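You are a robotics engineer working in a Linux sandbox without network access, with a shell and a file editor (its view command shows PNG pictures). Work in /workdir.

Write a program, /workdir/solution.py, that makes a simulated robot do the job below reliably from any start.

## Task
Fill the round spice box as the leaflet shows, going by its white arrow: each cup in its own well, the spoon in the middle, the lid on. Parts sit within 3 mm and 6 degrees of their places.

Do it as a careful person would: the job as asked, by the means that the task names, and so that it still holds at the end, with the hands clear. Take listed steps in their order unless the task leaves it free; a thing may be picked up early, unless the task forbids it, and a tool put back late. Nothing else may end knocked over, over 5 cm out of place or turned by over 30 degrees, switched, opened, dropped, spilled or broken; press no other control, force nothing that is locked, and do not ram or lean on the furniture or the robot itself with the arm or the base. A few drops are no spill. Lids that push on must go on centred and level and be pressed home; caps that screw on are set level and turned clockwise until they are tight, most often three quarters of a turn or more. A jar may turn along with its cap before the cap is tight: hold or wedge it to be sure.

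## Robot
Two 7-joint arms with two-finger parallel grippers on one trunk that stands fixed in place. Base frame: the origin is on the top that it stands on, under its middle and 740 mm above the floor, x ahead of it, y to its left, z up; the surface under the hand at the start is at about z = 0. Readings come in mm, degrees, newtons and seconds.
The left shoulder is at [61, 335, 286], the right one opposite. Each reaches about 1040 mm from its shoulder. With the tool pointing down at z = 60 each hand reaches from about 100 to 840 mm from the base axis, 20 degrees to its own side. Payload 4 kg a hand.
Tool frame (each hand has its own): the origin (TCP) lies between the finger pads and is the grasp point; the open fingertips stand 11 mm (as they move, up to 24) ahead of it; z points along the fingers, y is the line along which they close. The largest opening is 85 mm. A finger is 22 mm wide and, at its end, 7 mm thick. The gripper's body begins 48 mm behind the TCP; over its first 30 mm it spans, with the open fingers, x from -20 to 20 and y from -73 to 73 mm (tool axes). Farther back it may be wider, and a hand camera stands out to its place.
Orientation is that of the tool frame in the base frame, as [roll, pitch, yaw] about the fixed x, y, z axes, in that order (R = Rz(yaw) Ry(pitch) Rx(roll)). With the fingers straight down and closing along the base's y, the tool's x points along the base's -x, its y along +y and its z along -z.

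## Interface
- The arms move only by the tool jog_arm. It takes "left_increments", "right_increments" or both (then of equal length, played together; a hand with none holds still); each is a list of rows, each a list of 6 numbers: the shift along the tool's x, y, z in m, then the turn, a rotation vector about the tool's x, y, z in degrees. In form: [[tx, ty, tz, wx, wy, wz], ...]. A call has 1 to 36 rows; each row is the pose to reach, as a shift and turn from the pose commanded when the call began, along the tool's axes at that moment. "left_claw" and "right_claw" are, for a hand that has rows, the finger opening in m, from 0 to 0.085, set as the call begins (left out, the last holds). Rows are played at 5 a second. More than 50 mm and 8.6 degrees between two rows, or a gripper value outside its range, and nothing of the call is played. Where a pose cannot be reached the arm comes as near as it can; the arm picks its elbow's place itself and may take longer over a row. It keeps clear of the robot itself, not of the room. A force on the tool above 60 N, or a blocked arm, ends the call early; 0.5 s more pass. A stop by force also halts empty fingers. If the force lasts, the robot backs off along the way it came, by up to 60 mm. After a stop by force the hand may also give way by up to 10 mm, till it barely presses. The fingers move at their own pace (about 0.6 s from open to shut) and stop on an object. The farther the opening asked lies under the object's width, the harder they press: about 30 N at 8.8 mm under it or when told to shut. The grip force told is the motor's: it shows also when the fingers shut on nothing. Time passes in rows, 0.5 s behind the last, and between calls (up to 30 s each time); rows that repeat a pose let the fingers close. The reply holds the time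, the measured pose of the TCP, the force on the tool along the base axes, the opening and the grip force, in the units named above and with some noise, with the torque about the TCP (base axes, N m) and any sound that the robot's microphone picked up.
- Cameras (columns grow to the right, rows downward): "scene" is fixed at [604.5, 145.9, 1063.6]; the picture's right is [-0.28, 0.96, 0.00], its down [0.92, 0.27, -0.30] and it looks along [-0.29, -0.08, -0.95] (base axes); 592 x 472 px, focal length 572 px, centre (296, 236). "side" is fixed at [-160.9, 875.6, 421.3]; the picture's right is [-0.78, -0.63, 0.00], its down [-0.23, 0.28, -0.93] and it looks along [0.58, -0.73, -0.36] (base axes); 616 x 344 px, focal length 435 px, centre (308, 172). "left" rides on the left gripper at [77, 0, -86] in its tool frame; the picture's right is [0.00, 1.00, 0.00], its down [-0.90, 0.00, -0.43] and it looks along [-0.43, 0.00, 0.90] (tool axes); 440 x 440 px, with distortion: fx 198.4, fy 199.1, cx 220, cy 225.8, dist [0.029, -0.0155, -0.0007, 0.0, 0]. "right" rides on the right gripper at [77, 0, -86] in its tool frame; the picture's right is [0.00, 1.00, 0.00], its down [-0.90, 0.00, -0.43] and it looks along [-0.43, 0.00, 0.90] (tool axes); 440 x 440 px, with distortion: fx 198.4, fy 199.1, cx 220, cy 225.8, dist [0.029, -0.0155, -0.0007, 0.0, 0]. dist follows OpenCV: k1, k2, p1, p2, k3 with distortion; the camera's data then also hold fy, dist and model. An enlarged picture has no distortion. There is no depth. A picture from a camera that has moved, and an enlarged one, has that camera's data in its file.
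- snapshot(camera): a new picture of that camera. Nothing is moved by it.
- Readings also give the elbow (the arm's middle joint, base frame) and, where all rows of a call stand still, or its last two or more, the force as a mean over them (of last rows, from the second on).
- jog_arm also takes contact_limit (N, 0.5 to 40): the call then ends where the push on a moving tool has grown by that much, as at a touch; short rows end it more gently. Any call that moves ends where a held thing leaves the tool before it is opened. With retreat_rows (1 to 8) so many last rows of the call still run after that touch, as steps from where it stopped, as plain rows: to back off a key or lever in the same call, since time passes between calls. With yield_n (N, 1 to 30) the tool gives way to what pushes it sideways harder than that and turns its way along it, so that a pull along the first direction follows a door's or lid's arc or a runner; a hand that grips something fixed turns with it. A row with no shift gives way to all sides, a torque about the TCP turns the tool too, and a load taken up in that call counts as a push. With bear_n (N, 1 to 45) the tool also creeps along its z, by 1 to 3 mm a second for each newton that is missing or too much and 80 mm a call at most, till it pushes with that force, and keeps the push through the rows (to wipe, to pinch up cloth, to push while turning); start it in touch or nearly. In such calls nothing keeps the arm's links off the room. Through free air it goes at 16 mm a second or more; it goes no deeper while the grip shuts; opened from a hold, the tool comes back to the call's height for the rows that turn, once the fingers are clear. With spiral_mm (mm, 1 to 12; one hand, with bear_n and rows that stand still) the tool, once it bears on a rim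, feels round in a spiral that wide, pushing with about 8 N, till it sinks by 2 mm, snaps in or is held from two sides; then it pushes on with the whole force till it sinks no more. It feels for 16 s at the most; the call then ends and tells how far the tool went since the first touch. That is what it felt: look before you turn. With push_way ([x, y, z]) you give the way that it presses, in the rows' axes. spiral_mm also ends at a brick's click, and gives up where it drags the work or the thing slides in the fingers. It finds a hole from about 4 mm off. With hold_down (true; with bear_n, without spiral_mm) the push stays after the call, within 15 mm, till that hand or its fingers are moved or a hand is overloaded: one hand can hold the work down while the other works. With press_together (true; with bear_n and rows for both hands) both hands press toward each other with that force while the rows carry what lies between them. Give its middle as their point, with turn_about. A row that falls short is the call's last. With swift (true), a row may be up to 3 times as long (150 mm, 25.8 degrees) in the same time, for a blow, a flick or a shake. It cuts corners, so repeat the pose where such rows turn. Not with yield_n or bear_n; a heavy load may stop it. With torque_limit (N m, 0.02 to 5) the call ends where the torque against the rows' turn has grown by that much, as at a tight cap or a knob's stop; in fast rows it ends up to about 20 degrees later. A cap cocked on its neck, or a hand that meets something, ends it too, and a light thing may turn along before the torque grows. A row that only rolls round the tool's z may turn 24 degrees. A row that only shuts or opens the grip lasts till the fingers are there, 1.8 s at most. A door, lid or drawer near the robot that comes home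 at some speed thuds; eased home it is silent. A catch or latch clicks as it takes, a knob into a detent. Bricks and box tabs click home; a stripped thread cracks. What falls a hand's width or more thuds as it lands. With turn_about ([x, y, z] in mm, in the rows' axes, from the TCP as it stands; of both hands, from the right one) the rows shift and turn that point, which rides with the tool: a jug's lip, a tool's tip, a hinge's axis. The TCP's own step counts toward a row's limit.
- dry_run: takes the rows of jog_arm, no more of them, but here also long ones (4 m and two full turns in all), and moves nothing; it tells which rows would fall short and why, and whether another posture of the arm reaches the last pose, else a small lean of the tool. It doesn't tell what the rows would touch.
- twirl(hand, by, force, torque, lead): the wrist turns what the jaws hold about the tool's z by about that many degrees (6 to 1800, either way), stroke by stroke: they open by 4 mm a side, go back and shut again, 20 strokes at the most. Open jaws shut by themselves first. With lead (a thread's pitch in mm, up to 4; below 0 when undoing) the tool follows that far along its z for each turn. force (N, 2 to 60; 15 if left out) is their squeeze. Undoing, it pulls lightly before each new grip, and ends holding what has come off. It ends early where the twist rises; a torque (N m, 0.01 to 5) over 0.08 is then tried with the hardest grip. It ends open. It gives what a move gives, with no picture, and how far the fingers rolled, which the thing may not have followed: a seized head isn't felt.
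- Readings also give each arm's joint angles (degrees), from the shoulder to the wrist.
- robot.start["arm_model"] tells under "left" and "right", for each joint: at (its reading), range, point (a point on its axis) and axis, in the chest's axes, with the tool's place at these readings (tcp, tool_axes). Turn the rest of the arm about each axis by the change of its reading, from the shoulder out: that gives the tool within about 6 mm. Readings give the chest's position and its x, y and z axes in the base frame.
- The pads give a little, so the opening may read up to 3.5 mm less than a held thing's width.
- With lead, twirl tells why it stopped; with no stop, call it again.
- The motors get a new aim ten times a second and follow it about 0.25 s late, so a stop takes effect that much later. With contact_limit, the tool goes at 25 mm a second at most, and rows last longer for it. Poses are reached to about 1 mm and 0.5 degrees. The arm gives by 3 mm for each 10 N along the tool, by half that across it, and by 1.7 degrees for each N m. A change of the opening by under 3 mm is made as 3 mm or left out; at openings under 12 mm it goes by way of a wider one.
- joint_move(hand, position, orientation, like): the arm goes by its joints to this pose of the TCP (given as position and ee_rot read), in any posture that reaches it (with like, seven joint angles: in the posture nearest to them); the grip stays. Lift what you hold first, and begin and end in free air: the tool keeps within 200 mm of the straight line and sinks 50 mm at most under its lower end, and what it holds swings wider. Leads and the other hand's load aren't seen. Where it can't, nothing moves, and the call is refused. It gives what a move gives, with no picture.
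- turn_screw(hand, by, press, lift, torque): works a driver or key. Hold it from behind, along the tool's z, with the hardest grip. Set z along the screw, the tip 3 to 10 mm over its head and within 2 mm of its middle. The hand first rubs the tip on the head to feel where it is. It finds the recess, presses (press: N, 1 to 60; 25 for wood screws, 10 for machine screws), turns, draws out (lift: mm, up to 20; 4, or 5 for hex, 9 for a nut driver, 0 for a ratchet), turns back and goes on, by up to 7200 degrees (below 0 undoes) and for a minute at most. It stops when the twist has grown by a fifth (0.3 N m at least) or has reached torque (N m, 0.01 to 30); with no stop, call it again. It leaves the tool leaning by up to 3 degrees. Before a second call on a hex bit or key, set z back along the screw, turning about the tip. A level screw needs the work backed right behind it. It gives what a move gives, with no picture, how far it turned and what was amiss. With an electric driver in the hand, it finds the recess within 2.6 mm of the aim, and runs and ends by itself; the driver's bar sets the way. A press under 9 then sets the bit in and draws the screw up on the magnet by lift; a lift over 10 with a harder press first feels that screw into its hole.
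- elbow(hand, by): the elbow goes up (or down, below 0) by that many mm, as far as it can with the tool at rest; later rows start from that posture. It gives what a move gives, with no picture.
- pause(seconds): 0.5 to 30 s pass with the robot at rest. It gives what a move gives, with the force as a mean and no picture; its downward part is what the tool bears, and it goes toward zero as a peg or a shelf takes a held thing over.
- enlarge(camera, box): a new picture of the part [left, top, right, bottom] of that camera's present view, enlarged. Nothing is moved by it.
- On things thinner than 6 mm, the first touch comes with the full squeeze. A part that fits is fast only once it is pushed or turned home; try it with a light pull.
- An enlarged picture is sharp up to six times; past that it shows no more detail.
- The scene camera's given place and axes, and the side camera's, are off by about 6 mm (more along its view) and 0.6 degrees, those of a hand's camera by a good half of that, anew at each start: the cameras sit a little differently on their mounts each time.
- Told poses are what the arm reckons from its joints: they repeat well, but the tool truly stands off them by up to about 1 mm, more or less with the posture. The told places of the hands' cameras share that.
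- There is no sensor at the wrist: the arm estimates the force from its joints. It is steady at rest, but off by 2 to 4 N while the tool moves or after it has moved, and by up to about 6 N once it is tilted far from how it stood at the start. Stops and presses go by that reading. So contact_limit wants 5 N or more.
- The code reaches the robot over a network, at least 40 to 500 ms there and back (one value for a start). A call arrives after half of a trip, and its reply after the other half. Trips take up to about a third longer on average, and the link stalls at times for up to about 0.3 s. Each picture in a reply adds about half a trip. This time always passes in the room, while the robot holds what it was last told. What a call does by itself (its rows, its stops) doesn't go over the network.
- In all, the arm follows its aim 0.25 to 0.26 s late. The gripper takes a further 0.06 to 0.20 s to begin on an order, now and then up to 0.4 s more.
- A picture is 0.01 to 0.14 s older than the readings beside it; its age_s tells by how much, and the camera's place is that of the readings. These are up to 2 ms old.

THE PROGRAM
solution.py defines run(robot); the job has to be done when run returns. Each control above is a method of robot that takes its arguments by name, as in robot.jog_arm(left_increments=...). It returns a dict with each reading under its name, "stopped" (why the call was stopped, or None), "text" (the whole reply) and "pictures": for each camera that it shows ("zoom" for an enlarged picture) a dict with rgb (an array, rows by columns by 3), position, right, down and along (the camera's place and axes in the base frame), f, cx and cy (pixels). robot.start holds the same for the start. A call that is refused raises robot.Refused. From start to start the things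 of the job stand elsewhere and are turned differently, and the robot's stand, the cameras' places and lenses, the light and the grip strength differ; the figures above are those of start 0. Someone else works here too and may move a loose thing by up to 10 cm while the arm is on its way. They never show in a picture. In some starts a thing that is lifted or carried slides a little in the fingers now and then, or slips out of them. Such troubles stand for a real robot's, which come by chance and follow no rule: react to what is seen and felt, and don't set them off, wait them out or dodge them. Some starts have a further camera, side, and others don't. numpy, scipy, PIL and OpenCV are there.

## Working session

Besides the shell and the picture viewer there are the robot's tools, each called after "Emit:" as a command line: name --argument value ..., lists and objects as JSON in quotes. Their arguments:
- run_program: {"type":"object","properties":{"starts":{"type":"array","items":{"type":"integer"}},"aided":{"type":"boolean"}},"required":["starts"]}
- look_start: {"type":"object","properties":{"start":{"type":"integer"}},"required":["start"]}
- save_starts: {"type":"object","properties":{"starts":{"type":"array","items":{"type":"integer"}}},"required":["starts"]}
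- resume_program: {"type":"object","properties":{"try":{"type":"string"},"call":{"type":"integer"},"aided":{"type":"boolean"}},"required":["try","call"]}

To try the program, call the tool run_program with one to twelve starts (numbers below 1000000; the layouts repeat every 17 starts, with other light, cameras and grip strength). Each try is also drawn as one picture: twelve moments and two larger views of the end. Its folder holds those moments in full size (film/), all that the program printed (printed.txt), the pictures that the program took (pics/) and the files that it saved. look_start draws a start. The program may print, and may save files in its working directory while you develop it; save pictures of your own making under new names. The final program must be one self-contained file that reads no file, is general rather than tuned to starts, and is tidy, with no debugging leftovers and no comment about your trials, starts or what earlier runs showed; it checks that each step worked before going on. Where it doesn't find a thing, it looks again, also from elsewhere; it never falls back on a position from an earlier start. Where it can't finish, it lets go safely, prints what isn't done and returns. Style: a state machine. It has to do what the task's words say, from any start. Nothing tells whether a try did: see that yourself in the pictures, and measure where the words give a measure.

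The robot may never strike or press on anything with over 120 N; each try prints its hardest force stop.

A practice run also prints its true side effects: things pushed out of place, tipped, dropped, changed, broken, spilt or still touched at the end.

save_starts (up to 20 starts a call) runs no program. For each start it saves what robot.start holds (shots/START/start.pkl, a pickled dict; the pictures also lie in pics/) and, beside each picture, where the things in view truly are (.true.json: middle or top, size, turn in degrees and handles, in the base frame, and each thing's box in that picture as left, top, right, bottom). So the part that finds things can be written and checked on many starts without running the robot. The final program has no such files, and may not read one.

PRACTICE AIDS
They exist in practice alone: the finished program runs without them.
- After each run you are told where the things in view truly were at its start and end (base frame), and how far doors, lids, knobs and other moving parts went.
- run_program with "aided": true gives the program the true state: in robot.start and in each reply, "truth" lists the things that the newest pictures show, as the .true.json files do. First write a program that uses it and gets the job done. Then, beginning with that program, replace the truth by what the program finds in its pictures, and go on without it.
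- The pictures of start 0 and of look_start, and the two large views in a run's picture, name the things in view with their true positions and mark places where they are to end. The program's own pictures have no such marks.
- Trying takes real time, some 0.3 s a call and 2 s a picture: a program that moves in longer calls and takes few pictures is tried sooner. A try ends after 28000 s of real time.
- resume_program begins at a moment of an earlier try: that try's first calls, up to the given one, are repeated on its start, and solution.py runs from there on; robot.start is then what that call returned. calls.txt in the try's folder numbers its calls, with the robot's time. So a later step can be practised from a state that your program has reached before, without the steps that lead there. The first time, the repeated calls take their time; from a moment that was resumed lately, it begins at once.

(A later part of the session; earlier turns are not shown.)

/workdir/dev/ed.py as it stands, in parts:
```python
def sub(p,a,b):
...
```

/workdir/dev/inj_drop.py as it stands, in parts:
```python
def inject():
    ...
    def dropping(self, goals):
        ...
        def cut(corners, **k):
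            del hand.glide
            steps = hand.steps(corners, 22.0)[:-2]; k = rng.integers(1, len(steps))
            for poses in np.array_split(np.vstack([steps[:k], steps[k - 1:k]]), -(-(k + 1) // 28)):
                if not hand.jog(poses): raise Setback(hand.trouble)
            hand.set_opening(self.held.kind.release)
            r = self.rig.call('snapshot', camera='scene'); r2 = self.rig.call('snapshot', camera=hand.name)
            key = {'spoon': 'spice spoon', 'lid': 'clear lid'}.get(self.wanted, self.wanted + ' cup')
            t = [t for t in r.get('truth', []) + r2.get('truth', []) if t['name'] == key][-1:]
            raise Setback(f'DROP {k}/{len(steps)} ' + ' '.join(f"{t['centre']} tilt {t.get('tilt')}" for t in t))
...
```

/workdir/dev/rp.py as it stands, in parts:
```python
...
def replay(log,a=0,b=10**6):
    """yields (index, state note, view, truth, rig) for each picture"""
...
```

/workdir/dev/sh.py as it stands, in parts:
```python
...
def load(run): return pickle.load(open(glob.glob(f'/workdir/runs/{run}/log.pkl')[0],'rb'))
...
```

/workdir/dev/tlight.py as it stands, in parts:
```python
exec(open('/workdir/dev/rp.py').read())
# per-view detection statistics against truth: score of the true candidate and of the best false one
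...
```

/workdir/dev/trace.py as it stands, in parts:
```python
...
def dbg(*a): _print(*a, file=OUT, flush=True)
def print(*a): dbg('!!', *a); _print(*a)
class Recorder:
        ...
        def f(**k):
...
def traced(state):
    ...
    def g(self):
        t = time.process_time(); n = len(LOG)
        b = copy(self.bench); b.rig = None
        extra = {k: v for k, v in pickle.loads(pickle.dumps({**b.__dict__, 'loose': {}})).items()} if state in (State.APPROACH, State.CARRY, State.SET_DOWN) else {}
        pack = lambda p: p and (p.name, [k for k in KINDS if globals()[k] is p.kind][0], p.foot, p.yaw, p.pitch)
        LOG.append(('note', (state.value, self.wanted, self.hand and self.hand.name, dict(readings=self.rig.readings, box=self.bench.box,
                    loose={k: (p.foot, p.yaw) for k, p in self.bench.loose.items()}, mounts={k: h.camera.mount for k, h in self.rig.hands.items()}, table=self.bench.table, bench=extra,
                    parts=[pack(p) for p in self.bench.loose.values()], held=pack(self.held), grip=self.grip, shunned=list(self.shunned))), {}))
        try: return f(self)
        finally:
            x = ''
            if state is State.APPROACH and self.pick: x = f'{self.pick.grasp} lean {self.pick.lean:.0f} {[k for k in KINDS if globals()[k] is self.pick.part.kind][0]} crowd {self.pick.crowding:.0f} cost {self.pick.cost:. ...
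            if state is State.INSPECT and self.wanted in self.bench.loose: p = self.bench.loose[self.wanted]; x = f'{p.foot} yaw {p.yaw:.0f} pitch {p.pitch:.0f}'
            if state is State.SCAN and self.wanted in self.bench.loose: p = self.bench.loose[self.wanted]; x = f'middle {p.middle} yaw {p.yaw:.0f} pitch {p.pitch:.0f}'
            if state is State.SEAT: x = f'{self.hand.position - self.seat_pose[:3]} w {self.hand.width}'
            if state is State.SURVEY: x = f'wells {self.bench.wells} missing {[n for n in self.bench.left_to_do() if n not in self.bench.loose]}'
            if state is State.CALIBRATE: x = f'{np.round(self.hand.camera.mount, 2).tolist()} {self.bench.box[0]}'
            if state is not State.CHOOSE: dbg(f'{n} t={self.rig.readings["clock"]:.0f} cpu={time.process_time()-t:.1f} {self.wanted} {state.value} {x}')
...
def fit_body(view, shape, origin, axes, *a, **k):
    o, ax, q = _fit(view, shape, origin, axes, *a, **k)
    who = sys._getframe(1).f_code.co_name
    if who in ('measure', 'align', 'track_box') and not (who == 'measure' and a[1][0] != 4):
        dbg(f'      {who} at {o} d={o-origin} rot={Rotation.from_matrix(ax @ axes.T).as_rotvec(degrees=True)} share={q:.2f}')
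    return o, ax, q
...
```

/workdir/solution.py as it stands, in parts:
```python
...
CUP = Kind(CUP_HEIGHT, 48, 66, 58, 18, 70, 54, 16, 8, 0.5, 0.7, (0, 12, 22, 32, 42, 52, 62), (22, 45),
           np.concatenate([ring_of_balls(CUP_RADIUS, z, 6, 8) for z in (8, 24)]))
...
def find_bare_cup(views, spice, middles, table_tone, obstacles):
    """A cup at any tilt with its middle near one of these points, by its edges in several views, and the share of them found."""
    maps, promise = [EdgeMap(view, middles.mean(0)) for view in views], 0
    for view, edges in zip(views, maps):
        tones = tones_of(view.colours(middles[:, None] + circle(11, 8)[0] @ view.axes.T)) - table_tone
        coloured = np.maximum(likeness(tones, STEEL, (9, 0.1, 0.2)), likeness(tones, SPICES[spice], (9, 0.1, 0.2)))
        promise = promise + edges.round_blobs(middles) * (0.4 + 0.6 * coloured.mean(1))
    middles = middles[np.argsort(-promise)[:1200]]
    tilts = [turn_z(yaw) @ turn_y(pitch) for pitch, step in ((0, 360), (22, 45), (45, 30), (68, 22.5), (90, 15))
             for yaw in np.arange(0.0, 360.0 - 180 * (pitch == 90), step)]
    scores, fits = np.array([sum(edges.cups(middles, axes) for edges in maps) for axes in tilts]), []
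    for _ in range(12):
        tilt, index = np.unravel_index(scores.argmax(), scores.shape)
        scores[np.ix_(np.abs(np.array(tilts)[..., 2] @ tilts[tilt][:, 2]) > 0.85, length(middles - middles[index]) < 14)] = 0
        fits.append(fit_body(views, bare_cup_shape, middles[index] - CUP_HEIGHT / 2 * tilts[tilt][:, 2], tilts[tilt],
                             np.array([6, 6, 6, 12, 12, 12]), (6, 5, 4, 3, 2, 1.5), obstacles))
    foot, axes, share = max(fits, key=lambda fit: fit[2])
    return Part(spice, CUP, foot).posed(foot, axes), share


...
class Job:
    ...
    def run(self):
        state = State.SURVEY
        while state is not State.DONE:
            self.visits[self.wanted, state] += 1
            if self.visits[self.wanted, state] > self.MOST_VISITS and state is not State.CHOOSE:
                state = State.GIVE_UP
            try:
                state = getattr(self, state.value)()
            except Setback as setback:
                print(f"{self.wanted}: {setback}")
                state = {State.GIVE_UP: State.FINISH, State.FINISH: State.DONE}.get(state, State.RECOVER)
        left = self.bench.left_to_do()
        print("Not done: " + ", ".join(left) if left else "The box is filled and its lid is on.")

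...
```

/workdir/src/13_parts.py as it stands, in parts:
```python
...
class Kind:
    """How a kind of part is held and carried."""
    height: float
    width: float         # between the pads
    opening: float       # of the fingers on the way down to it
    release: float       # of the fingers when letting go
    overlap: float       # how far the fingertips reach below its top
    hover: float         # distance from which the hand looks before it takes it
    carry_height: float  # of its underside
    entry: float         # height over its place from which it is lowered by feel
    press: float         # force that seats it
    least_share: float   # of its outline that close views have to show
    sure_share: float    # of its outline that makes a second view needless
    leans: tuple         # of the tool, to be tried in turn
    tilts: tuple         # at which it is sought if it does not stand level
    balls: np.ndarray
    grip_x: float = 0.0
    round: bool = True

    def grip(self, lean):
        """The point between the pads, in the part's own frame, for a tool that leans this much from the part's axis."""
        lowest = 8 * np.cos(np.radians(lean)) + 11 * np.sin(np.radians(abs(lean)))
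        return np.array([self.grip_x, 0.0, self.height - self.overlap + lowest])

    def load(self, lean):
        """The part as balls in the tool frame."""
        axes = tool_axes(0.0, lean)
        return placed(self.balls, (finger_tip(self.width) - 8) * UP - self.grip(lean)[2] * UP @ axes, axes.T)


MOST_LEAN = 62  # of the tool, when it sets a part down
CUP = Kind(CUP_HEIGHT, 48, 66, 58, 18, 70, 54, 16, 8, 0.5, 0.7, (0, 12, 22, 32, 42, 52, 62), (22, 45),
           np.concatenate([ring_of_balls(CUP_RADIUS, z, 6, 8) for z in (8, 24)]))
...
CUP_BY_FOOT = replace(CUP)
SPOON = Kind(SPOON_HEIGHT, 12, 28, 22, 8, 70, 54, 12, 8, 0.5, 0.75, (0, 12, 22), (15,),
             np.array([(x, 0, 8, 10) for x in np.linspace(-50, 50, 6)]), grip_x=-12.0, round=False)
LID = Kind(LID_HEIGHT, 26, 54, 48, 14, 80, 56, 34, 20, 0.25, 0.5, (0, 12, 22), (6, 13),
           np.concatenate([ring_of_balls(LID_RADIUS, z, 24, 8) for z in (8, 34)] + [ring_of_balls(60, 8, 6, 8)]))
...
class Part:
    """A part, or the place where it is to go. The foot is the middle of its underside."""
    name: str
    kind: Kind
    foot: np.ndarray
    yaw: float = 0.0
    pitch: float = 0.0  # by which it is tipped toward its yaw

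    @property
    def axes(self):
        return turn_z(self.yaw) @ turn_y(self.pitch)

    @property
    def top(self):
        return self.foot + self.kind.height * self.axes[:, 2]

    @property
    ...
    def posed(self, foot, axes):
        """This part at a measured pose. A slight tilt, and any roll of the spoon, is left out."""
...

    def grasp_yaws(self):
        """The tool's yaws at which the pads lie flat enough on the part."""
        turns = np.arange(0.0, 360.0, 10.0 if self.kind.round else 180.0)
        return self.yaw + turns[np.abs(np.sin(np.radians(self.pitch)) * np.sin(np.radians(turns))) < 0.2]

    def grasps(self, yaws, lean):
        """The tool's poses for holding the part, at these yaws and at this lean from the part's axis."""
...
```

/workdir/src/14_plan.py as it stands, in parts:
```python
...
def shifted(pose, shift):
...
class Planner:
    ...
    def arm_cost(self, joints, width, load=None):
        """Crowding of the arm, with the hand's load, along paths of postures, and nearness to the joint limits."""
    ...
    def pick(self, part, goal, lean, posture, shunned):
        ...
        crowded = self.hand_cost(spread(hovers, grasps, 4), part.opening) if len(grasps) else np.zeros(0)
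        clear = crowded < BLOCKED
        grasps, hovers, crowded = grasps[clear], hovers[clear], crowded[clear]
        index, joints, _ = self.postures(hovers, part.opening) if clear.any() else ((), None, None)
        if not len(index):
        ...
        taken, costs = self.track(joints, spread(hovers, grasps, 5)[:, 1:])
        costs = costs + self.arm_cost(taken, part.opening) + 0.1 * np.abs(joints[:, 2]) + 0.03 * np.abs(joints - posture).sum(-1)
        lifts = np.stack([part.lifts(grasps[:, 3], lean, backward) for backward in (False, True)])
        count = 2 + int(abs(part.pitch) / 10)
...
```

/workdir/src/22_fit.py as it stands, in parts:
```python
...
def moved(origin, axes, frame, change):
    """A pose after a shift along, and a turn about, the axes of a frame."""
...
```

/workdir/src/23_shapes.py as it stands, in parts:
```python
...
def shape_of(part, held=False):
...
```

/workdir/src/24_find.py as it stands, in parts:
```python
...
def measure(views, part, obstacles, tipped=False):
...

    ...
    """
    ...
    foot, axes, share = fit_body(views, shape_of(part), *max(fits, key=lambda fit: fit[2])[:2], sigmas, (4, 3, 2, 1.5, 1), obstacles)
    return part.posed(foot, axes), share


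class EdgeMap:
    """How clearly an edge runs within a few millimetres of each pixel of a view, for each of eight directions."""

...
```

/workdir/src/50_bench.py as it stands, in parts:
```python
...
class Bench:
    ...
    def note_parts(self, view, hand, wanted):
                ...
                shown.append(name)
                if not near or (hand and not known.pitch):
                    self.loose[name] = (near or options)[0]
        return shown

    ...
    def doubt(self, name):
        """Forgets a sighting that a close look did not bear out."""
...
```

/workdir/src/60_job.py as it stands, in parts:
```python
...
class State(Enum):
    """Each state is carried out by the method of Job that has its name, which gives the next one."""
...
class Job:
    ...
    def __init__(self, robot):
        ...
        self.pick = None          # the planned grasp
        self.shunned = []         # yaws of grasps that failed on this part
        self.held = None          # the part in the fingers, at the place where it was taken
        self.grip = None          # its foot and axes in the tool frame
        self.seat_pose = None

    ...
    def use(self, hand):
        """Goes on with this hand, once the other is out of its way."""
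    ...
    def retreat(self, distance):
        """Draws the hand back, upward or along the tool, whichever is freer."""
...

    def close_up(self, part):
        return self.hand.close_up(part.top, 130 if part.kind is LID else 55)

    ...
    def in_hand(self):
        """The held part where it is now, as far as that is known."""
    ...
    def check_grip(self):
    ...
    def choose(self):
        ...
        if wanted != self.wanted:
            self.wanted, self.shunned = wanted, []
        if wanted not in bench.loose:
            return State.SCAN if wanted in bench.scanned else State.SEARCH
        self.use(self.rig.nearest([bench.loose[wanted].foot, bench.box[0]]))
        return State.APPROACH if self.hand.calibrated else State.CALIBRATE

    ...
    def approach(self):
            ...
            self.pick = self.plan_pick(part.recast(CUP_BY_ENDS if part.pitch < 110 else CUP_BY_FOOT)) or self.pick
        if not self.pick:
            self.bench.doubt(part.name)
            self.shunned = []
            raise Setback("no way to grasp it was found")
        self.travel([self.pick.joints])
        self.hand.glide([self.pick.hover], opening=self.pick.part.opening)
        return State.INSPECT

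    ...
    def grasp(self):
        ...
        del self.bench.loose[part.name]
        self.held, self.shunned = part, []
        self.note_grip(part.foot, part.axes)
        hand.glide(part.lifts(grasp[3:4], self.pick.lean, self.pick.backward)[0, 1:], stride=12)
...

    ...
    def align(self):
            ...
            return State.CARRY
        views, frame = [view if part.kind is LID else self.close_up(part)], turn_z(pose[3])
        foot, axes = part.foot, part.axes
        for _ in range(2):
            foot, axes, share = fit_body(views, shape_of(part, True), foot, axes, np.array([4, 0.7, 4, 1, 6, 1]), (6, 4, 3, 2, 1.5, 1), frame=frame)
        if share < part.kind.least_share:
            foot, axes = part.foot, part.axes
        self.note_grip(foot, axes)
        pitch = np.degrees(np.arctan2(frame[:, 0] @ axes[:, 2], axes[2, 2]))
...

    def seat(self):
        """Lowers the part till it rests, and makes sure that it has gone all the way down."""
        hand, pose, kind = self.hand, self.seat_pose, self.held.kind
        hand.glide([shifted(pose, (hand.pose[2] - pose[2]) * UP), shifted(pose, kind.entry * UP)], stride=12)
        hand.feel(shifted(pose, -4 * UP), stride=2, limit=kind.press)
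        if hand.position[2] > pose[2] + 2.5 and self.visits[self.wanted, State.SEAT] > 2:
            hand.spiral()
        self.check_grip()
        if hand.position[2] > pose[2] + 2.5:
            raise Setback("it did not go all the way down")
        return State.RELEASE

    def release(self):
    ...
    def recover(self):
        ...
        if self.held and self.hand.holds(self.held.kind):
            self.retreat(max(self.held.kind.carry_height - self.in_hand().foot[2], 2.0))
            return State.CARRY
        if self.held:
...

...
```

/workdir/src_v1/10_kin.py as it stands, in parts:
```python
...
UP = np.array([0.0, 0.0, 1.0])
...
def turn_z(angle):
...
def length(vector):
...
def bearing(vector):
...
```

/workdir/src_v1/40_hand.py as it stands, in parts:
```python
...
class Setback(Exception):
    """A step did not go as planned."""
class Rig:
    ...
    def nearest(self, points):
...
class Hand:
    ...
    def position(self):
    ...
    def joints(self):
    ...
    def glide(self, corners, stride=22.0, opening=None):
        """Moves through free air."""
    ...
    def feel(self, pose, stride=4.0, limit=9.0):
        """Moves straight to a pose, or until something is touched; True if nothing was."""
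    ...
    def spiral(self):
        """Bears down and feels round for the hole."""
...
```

```bash
cd /workdir; export OMP_NUM_THREADS=1; python3 - <<'E'
exec(open('dev/rp.py').read())
log=load('021_start217')
for i,(k,a,r) in enumerate(log[:670]):
    if i>566 and k not in('note','start'):
        t=[t for t in r.get('truth',[]) if 'spoon' in t['name']]
        print(i,k,r.get('left_position') or '',r.get('left_width') or '',[(x['centre'],x.get('tilt'),x.get('turn')) for x in t][:1])
print(t, [t for t in r.get('truth',[]) if 'box' in t['name']])
E
python3 dev/sh.py 021_start217 569 640 12
```

```text
569 joint_move [327.3, 208.4, 100.9] 22.0 [([331.0, 217.0, 15.0], 6, None)]
570 jog_arm [327.8, 208.7, 101.1] 28.1 [([331.0, 217.0, 15.0], 6, None)]
572 snapshot   [([331.0, 217.0, 15.0], 6, None)]
573 enlarge   [([331.0, 217.0, 15.0], 6, None)]
575 jog_arm [328.6, 211.9, 63.5] 28.1 [([331.0, 217.0, 15.0], 6, None)]
576 jog_arm [328.9, 211.3, 33.1] 28.1 [([331.0, 217.0, 15.0], 6, None)]
577 jog_arm [328.9, 211.3, 33.1] 12.0 [([331.0, 217.0, 15.0], 7, None)]
578 jog_arm [328.6, 211.8, 83.0] 12.0 [([330.0, 218.0, 65.0], 7, None)]
580 jog_arm [314.8, -13.0, 82.7] 12.0 [([316.0, -7.0, 65.0], 7, None)]
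582 enlarge   [([316.0, -7.0, 65.0], 7, None)]
583 enlarge   [([316.0, -7.0, 65.0], 7, None)]
585 jog_arm [314.2, -14.2, 53.0] 12.0 [([315.0, -9.0, 35.0], 7, None)]
586 jog_arm [314.7, -14.5, 46.7] 12.0 [([316.0, -9.0, 29.0], 3, None)]
588 jog_arm [314.5, -14.3, 80.6] 12.0 [([315.0, -9.0, 63.0], 3, None)]
590 jog_arm [314.6, -12.2, 83.8] 12.0 [([315.0, -7.0, 66.0], 3, None)]
592 enlarge   [([315.0, -7.0, 66.0], 3, None)]
593 enlarge   [([315.0, -7.0, 66.0], 3, None)]
595 jog_arm [314.4, -12.1, 53.5] 12.0 [([315.0, -6.0, 36.0], 3, None)]
596 jog_arm [314.8, -12.3, 41.2] 12.0 [([315.0, -6.0, 24.0], 4, None)]
598 jog_arm [314.9, -12.8, 42.5] 23.2 [([315.0, -6.0, 24.0], 4, None)]
599 jog_arm [313.5, -11.7, 98.2] 22.0 [([315.0, -6.0, 24.0], 4, None)]
601 enlarge   [([315.0, -6.0, 24.0], 4, None)]
602 enlarge   [([315.0, -6.0, 24.0], 4, None)]
604 jog_arm [313.8, -12.3, 168.0] 22.0 [([315.0, -6.0, 24.0], 4, None)]
605 snapshot   [([315.0, -6.0, 24.0], 4, None)]
607 joint_move [397.5, 228.9, 261.1] 22.0 [([315.0, -6.0, 24.0], 4, None)]
608 joint_move [304.2, 419.5, 330.7] 22.0 [([315.0, -6.0, 24.0], 4, None)]
611 snapshot   [([315.0, -6.0, 24.0], 4, None)]
614 joint_move [330.9, 242.6, 150.0] 22.0 [([315.0, -6.0, 24.0], 4, None)]
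615 jog_arm [331.0, 242.6, 150.0] 85.2 [([315.0, -6.0, 24.0], 4, None)]
616 snapshot   [([315.0, -6.0, 24.0], 4, None)]
619 joint_move [315.5, 18.3, 136.9] 85.2 [([315.0, -6.0, 24.0], 4, None)]
620 jog_arm [315.6, 18.4, 136.9] 28.1 [([315.0, -6.0, 24.0], 4, None)]
622 snapshot   [([315.0, -6.0, 24.0], 4, None)]
623 enlarge   [([315.0, -6.0, 24.0], 4, None)]
624 jog_arm [350.9, 18.2, 136.9] 28.1 [([315.0, -6.0, 24.0], 4, None)]
625 enlarge   [([315.0, -6.0, 24.0], 4, None)]
626 jog_arm [315.3, 18.7, 137.0] 28.1 [([315.0, -6.0, 24.0], 4, None)]
628 jog_arm [315.6, 18.1, 206.9] 28.1 [([315.0, -6.0, 24.0], 4, None)]
629 snapshot   [([315.0, -6.0, 24.0], 4, None)]
631 joint_move [304.1, 418.9, 330.5] 28.1 [([315.0, -6.0, 24.0], 4, None)]
633 joint_move [304.5, 418.6, 330.3] 28.1 [([315.0, -6.0, 24.0], 4, None)]
634 jog_arm [304.5, 418.6, 330.3] 28.1 [([315.0, -6.0, 24.0], 4, None)]
636 snapshot   [([315.0, -6.0, 24.0], 4, None)]
637 enlarge   [([315.0, -6.0, 24.0], 4, None)]
638 jog_arm [304.5, 418.7, 330.3] 28.1 [([315.0, -6.0, 24.0], 4, None)]
639 enlarge   [([315.0, -6.0, 24.0], 4, None)]
640 jog_arm [304.5, 418.6, 330.3] 28.1 [([315.0, -6.0, 24.0], 4, None)]
642 joint_move [304.5, 418.7, 330.3] 28.1 [([315.0, -6.0, 24.0], 4, None)]
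643 jog_arm [304.5, 418.6, 330.3] 28.1 [([315.0, -6.0, 24.0], 4, None)]
645 snapshot   [([315.0, -6.0, 24.0], 4, None)]
646 enlarge   [([315.0, -6.0, 24.0], 4, None)]
648 jog_arm [304.5, 418.6, 330.3] 28.1 [([315.0, -6.0, 24.0], 4, None)]
649 jog_arm [304.5, 418.6, 330.3] 28.1 [([315.0, -6.0, 24.0], 4, None)]
650 jog_arm [304.5, 418.6, 330.3] 28.1 [([315.0, -6.0, 24.0], 4, None)]
651 jog_arm [304.5, 418.6, 330.3] 28.1 [([314.0, -5.0, 65.0], 1, None)]
653 jog_arm [304.5, 418.6, 330.3] 28.1 [([314.0, -4.0, 59.0], 1, None)]
655 enlarge   [([314.0, -4.0, 59.0], 1, None)]
656 enlarge   [([314.0, -4.0, 59.0], 1, None)]
658 jog_arm [304.5, 418.6, 330.3] 28.1 [([315.0, -1.0, 33.0], 1, None)]
659 jog_arm [304.5, 418.6, 330.3] 28.1 [([315.0, -1.0, 22.0], 0, None)]
661 jog_arm [304.5, 418.6, 330.3] 28.1 [([315.0, -1.0, 22.0], 0, None)]
662 jog_arm [304.5, 418.6, 330.3] 28.1 [([315.0, -1.0, 22.0], 0, None)]
664 enlarge   [([315.0, -1.0, 22.0], 0, None)]
665 enlarge   [([315.0, -1.0, 22.0], 0, None)]
668 joint_move [304.5, 418.6, 330.3] 28.1 [([315.0, -1.0, 22.0], 0, None)]
669 jog_arm [304.5, 418.7, 330.3] 28.1 [([315.0, -1.0, 22.0], 0, None)]
[{'name': 'spice spoon', 'centre': [315.0, -1.0, 22.0], 'size': [80.0, 24.0, 13.0], 'yaw': -88.0, 'tilt': 0, 'foot_top_z': [15.0, 28.0]}] [{'name': 'spice box', 'centre': [316.0, -2.0, 10.0], 'size': [228.0, 228.0, 20.0], 'yaw': -89.0, 'tilt': 0, 'foot_top_z': [0.0, 20.0]}, {'name': 'spice box leaflet', 'centre': [570.0, 2.0, 133.0], 'size': [420.0, 193.0, 265.0], 'yaw': -90.0, 'tilt': 0, 'foot_top_z': [0.0, 265.0]}]
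```

View /workdir/pics/m.png

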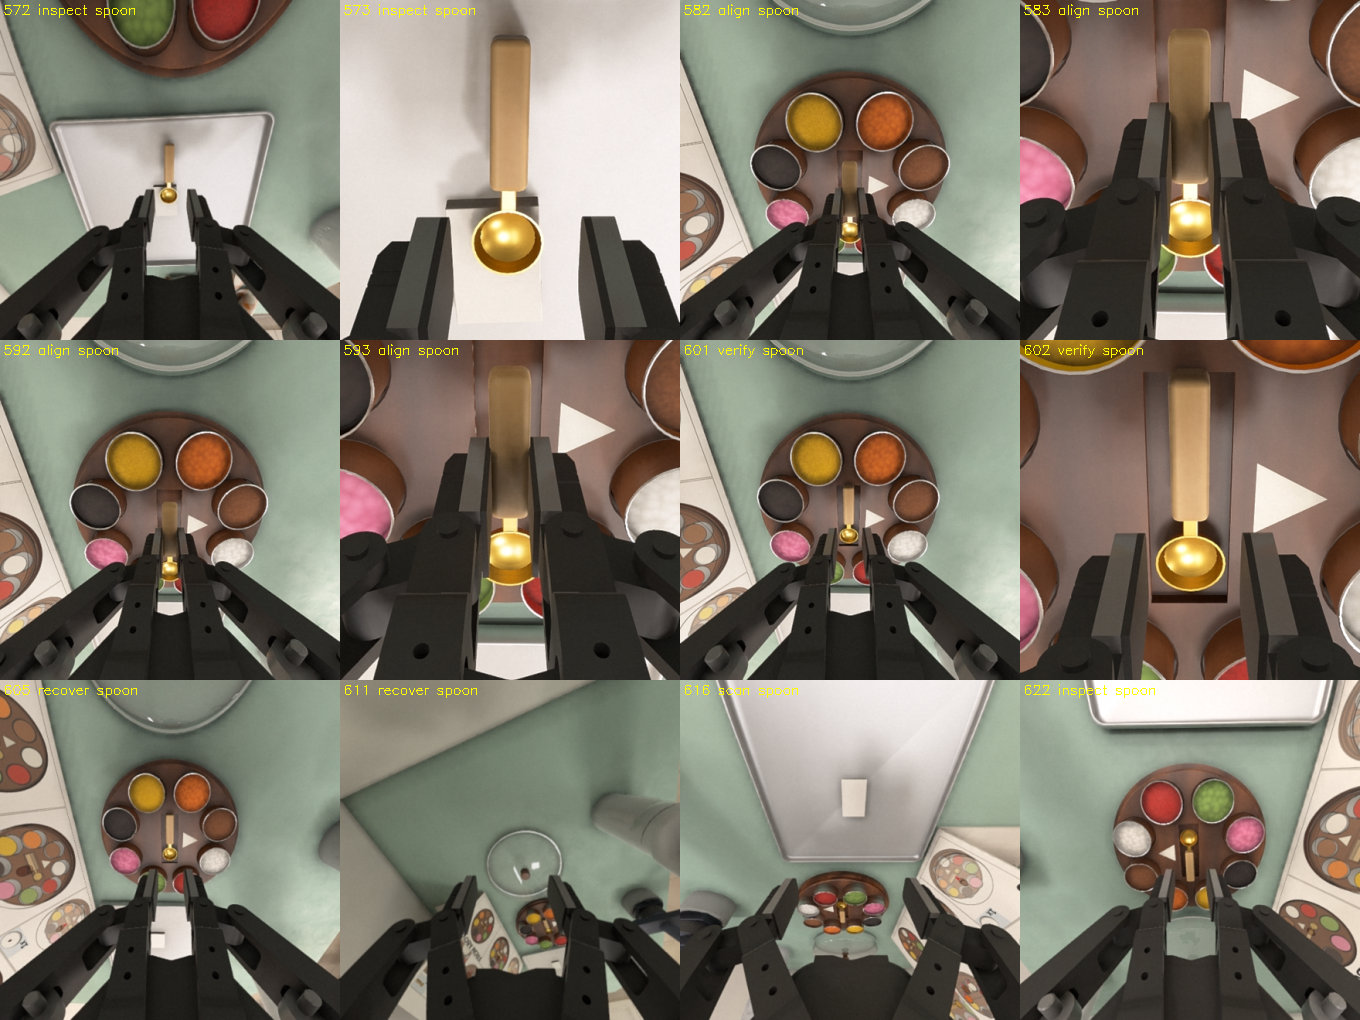

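```bash
cd /workdir; export OMP_NUM_THREADS=1; cat dev/lib.py | head -30; cat > dev/theld.py <<'E'
exec(open('/workdir/dev/rp.py').read())
np.set_printoptions(precision=1,suppress=True,linewidth=200)
def key(n): return {'spoon':'spice spoon','lid':'clear lid'}.get(n,n+' cup')
for run in sys.argv[1:]:
    log=load(run)
    notes=[i for i,(k,a,r) in enumerate(log) if k=='note' and a[0]=='align']
    for i in notes[:int(os.environ.get('N',99))]:
        st=log[i][1]; d=st[3]
        vs=[]
        for x in replay(log,i,i+2):
            vs.append((x[2],x[3],x[4].hands[st[2]].position,x[4].hands[st[2]].axes))
            if x[0]>=i+2: break
        if len(vs)<(1 if st[1]=='lid' else 2): continue
        view,truth,pos,ax=vs[-1]
        un=lambda p: p and Part(p[0],globals()[p[1]],*p[2:])
        held=un(d['held']); part=held.posed(pos+ax@d['grip'][0],ax@d['grip'][1])
        frame=turn_z(bearing(ax[:,1])+90)
        def fit(foot,axes):
            for _ in range(2): foot,axes,share=fit_body([view],shape_of(part,True),foot,axes,np.array([4,0.7,4,1,6,1]),(6,4,3,2,1.5,1),frame=frame)
            return foot,axes,share
        a=fit(part.foot,part.axes)
        fits=[a]+[fit(*moved(part.foot,part.axes,frame,np.array([x,0,0,0,p,0.]))) for x,p in ((5,0),(-5,0),(0,7),(0,-7))]
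        b=max(fits,key=lambda f:f[2])
        t=[t for t in truth if t['name']==key(st[1])]; bx=[t for t in truth if t['name']=='spice box']
        if not t: continue
        off=np.array(bx[0]['centre'])-d['box'][0]-(0,0,10) if bx else 0
        e=lambda f:(f[0]+part.kind.height/2*f[1][:,2]+off-t[0]['centre'])@frame
        if a[2]<0.9 or b[2]>a[2]+0.04 or st[1]=='spoon': print(run,i,st[1],'tilt',t[0]['tilt'],'one',e(a),round(a[2],2),'multi',e(b),round(b[2],2))
E
N=40 python3 dev/theld.py 021_start217 021_start7
```

```text
import glob,pickle,json,sys,os
for f in sorted(glob.glob('/workdir/src/*.py')): exec(compile(open(f).read(),f,'exec'))
sys.path.insert(0,'/workdir/dev')
from mont import mont
np.set_printoptions(precision=2,suppress=True,linewidth=200)
def start(s): return pickle.load(open(f'/workdir/shots/{s}/start.pkl','rb'))
def truth(s):
    T={}
    for c in ('scene','left','right','side'):
        try:
            for t in json.load(open(f'/workdir/shots/{s}/pics/000_{c}.true.json'))['things']: T.setdefault(t['name'],t)
        except FileNotFoundError: pass
    return T
def loadpic(path):
    d=json.load(open(path[:-4]+'.json')); d['rgb']=cv2.imread(path)[...,::-1].copy(); return d
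def bgr(im,g=1.0): return np.clip(255*(np.clip(im,0,255)/255.)**g,0,255).astype(np.uint8)[...,::-1].copy()
def shots(run):
    log=pickle.load(open(glob.glob(f'/workdir/runs/{run}*/log.pkl')[0],'rb')); out=[]
    for i,(k,a,r) in enumerate(log):
        if k=='note' and i+1<len(log) and log[i+1][2].get('pictures'): out.append((a[0],a[1],a[2],list(log[i+1][2]['pictures'].values())[0],log[i+1][2].get('truth')))
    return log,out
021_start217 64 cardamom tilt 5 one [-0.2 -1.9  0.7] 0.65 multi [ 0.7 -2.   2. ] 0.73
021_start217 295 turmeric tilt 0 one [-0.7 -0.8 -0.3] 0.92 multi [ 0.5 -0.8 -0.1] 0.98
021_start217 456 rock sugar tilt 10 one [-2.  -0.7 -1.2] 0.77 multi [-3.1 -0.7 -0.4] 0.89
021_start217 581 spoon tilt 7 one [-5.8  0.3 -2.4] 0.72 multi [-2.7  0.3 -3.2] 0.81
021_start217 591 spoon tilt 3 one [-5.8  1.2 -2.3] 0.72 multi [-0.   1.2 -0.3] 0.95
021_start217 654 spoon tilt 1 one [1.1 1.7 0. ] 0.97 multi [1.1 1.7 0. ] 0.97
021_start217 737 lid tilt 1 one [ 1.  -0.1 -0.1] 0.79 multi [ 1.1 -0.1 -0.2] 0.8
021_start7 64 cardamom tilt 3 one [ 3.2 -0.5  3.3] 0.69 multi [ 1.8 -0.3  2.1] 0.75
021_start7 123 rose petal tilt 0 one [-0.2  0.6 -0.1] 0.85 multi [-0.9  0.6 -0.9] 0.88
021_start7 316 dried peel tilt 3 one [ 0.1  1.  -0.6] 0.75 multi [ 0.1  1.  -0.6] 0.75
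```

```bash
cd /workdir; export OMP_NUM_THREADS=1; cat dev/ed.py; python3 - <<'E'
exec(open('dev/ed.py').read())
sub('24','''class EdgeMap:''','''def measure_held(view, part, frame):
    """The foot and axes of a part between the pads, where it can only slide and tip in the x-z plane of this frame."""
    def fit(foot, axes):
        return fit_body([view], shape_of(part, True), foot, axes, np.array([4, 0.7, 4, 1, 6, 1]), (6, 4, 3, 2, 1.5, 1), frame=frame)

    best = fit(*fit(part.foot, part.axes)[:2])
    for shift, tip in ((5, 0), (-5, 0), (0, 7), (0, -7), (5, 7), (5, -7), (-5, 7), (-5, -7)) if best[2] < 0.88 else ():
        other = fit(*fit(*moved(part.foot, part.axes, frame, np.array([shift, 0, 0, 0, tip, 0.0])))[:2])
        best = other if other[2] > best[2] + 0.05 else best
    return best[:2] if best[2] > part.kind.least_share else (part.foot, part.axes)


class EdgeMap:''')
sub('24','''    return part.posed(foot, axes), share


def measure_held''','''    return replace(part.posed(foot, axes), measured=True), share


def measure_held''')
sub('13','''    pitch: float = 0.0  # by which it is tipped toward its yaw
''','''    pitch: float = 0.0      # by which it is tipped toward its yaw
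    measured: bool = False  # in a close view
''')
sub('13','''    press: float         # force that seats it
''','''    press: float         # force that seats it
    slack: float         # height over its place from which it settles by itself
''')
sub('13','70, 54, 16, 8, 0.5, 0.7,','70, 54, 16, 8, 6.0, 0.5, 0.7,')
sub('13','70, 54, 12, 8, 0.5, 0.75,','70, 54, 12, 8, 2.5, 0.5, 0.75,')
sub('13','80, 56, 34, 20, 0.25, 0.5,','80, 56, 34, 20, 2.5, 0.25, 0.5,')
sub('13','''    def grasp_yaws(self):
        """The tool's yaws at which the pads lie flat enough on the part."""
        turns = np.arange(0.0, 360.0, 10.0 if self.kind.round else 180.0)
        return self.yaw + turns[np.abs(np.sin(np.radians(self.pitch)) * np.sin(np.radians(turns))) < 0.2]
''','''    def skew(self, yaws):
        """The angle at which the pads meet the part's sides, at these yaws of the tool."""
        return np.degrees(np.arcsin(np.abs(np.sin(np.radians(self.pitch)) * np.sin(np.radians(yaws - self.yaw)))))

    def grasp_yaws(self):
        yaws = self.yaw + np.arange(0.0, 360.0, 10.0 if self.kind.round else 180.0)
        return yaws[self.skew(yaws) < 11.5]
''')
sub('14','''        costs = costs + self.arm_cost(taken, part.opening) + 0.1 * np.abs(joints[:, 2]) + 0.03 * np.abs(joints - posture).sum(-1)
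''','''        costs = costs + self.arm_cost(taken, part.opening) + 0.7 * part.skew(grasps[:, 3]) ** 2
        costs = costs + 0.1 * np.abs(joints[:, 2]) + 0.03 * np.abs(joints - posture).sum(-1)
''')
sub('50','''                if not near or (hand and not known.pitch):
''','''                if not near or (hand and not (known.measured and length((near[0].top - known.top)[:2]) < 20)):
''')
sub('60','''        views, frame = [view if part.kind is LID else self.close_up(part)], turn_z(pose[3])
        foot, axes = part.foot, part.axes
        for _ in range(2):
            foot, axes, share = fit_body(views, shape_of(part, True), foot, axes, np.array([4, 0.7, 4, 1, 6, 1]), (6, 4, 3, 2, 1.5, 1), frame=frame)
        if share < part.kind.least_share:
            foot, axes = part.foot, part.axes
''','''        frame = turn_z(pose[3])
        foot, axes = measure_held(view if part.kind is LID else self.close_up(part), part, frame)
''')
sub('60','''        """Lowers the part till it rests, and makes sure that it has gone all the way down."""
        hand, pose, kind = self.hand, self.seat_pose, self.held.kind
        hand.glide([shifted(pose, (hand.pose[2] - pose[2]) * UP), shifted(pose, kind.entry * UP)], stride=12)
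        hand.feel(shifted(pose, -4 * UP), stride=2, limit=kind.press)
        if hand.position[2] > pose[2] + 2.5 and self.visits[self.wanted, State.SEAT] > 2:
            hand.spiral()
        self.check_grip()
        if hand.position[2] > pose[2] + 2.5:
            raise Setback("it did not go all the way down")
        return State.RELEASE
''','''        """Lowers the part till it rests. If it stops short it is lifted and aligned again; the second time, grasped anew."""
        hand, pose, kind = self.hand, self.seat_pose, self.held.kind
        tries = self.visits[self.wanted, State.SEAT]
        hand.glide([shifted(pose, (hand.pose[2] - pose[2]) * UP), shifted(pose, kind.entry * UP)], stride=12)
        hand.feel(shifted(pose, -4 * UP), stride=2, limit=kind.press)
        if hand.position[2] > pose[2] + kind.slack and tries % 4 == 0:
            hand.spiral()
        self.check_grip()
        if hand.position[2] < pose[2] + kind.slack:
            return State.RELEASE
        print(f"{self.wanted}: it did not go all the way down")
        self.lift_clear()
        return State.CARRY if tries % 2 else State.SET_DOWN
''')
sub('60','''            self.retreat(max(self.held.kind.carry_height - self.in_hand().foot[2], 2.0))
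''','''            self.lift_clear()
''')
sub('60','''    def close_up(self, part):
''','''    def lift_clear(self):
        self.retreat(max(self.held.kind.carry_height - self.in_hand().foot[2], 2.0))

    def close_up(self, part):
''')
sub('60','''        self.shunned = []         # yaws of grasps that failed on this part
''','''        self.shunned = []         # yaws of grasps that failed on this part
        self.other_hand = False   # whether to try the hand that is farther from it
''')
sub('60','''            self.wanted, self.shunned = wanted, []
''','''            self.wanted, self.shunned, self.other_hand = wanted, [], False
''')
sub('60','''        self.use(self.rig.nearest([bench.loose[wanted].foot, bench.box[0]]))
        return State.APPROACH''','''        hand = self.rig.nearest([bench.loose[wanted].foot, bench.box[0]])
        self.use(self.rig.other(hand) if self.other_hand else hand)
        return State.APPROACH''')
sub('60','''        if not self.pick:
            self.bench.doubt(part.name)
            self.shunned = []
            raise Setback("no way to grasp it was found")
''','''        if not self.pick:
            self.shunned, self.other_hand = [], not self.other_hand
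            if not self.other_hand:
                self.bench.doubt(part.name)
            raise Setback(f"the {self.hand.name} hand has no way to grasp it")
''')
sub('60','''        self.held, self.shunned = part, []
''','''        self.held, self.shunned, self.other_hand = part, [], False
''')
E
sed -i "s/if who in ('measure', 'align', 'track_box')/if who in ('measure', 'fit', 'track_box')/" dev/trace.py; grep -n "pack = " dev/trace.py; sed -n '/^def turn_z/,$p' src/10_kin.py | head -0; cat dev/sum.py
```

```text
def sub(p,a,b):
    import glob
    p=glob.glob(f'/workdir/src/{p}*')[0] if p[0].isdigit() else p
    s=open(p).read(); assert s.count(a)==1,(p,a,s.count(a)); open(p,'w').write(s.replace(a,b))
30:        pack = lambda p: p and (p.name, [k for k in KINDS if globals()[k] is p.kind][0], p.foot, p.yaw, p.pitch)
import sys,glob,re
for d in sorted(glob.glob(f'/workdir/runs/{sys.argv[1]}_*'),key=lambda d:int(d.split('start')[1])):
    L=open(d+'/out.txt').read().splitlines(); ev=[]
    from collections import Counter
    c=Counter(); last=''
    for l in L:
        m=re.match(r'(\d+) t=(\d+) cpu=([\d.]+) (.*?) (survey|search|scan|calibrate|approach|inspect|grasp|carry|align|seat|release|verify|set_down|recover|give_up|finish)',l)
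        if m:
            c[m[4],m[5]]+=1; last=m[1]
            if float(m[3])>14: ev.append(f'slow {m[4]} {m[5]} {m[3]}')
        if l.startswith('!!') and 'is filled' not in l: ev.append(f'[{last}]'+re.sub(r'stopped in row \d+ \(\w+ hand\): |; the commanded.*','',l[3:])[:110])
    rep=[f'{a} {b}x{n}' for (a,b),n in c.items() if (n>1 and b in('approach','align','calibrate')) or b in('search','scan')]
    print(d.split('/')[-1],'OK' if L and 'is filled' in L[-1] else 'FAIL','|',', '.join(rep),'|',' ; '.join(ev))
```

```bash
cd /workdir; export OMP_NUM_THREADS=1; python3 - <<'E'
exec(open('dev/ed.py').read())
sub('50','''                if not near or (hand and not (known.measured and length((near[0].top - known.top)[:2]) < 20)):
''','''                stands = near and known.measured and (known.pitch or length((near[0].foot - known.foot)[:2]) < 20)
                if not near or (hand and not stands):
''')
sub('24','''    return Part(spice, CUP, foot).posed(foot, axes), share''','''    return Part(spice, CUP, foot, measured=True).posed(foot, axes), share''')
sub('60','''            except Setback as setback:
''','''            except (Setback, ArithmeticError, LookupError, ValueError, cv2.error) as setback:
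''')
sub('dev/trace.py','p.foot, p.yaw, p.pitch)','p.foot, p.yaw, p.pitch, p.measured)')
sub('dev/trace.py','''        try: return f(self)
''','''        try: return f(self)
        except Setback: raise
        except Exception:
            dbg('!! EXC', traceback.format_exc()[-700:]); raise
''')
E
cat src/*.py dev/trace.py > solution.py; python3 -c "exec(open('solution.py').read())"; rm -f out.txt
```

```text
(no output)
```

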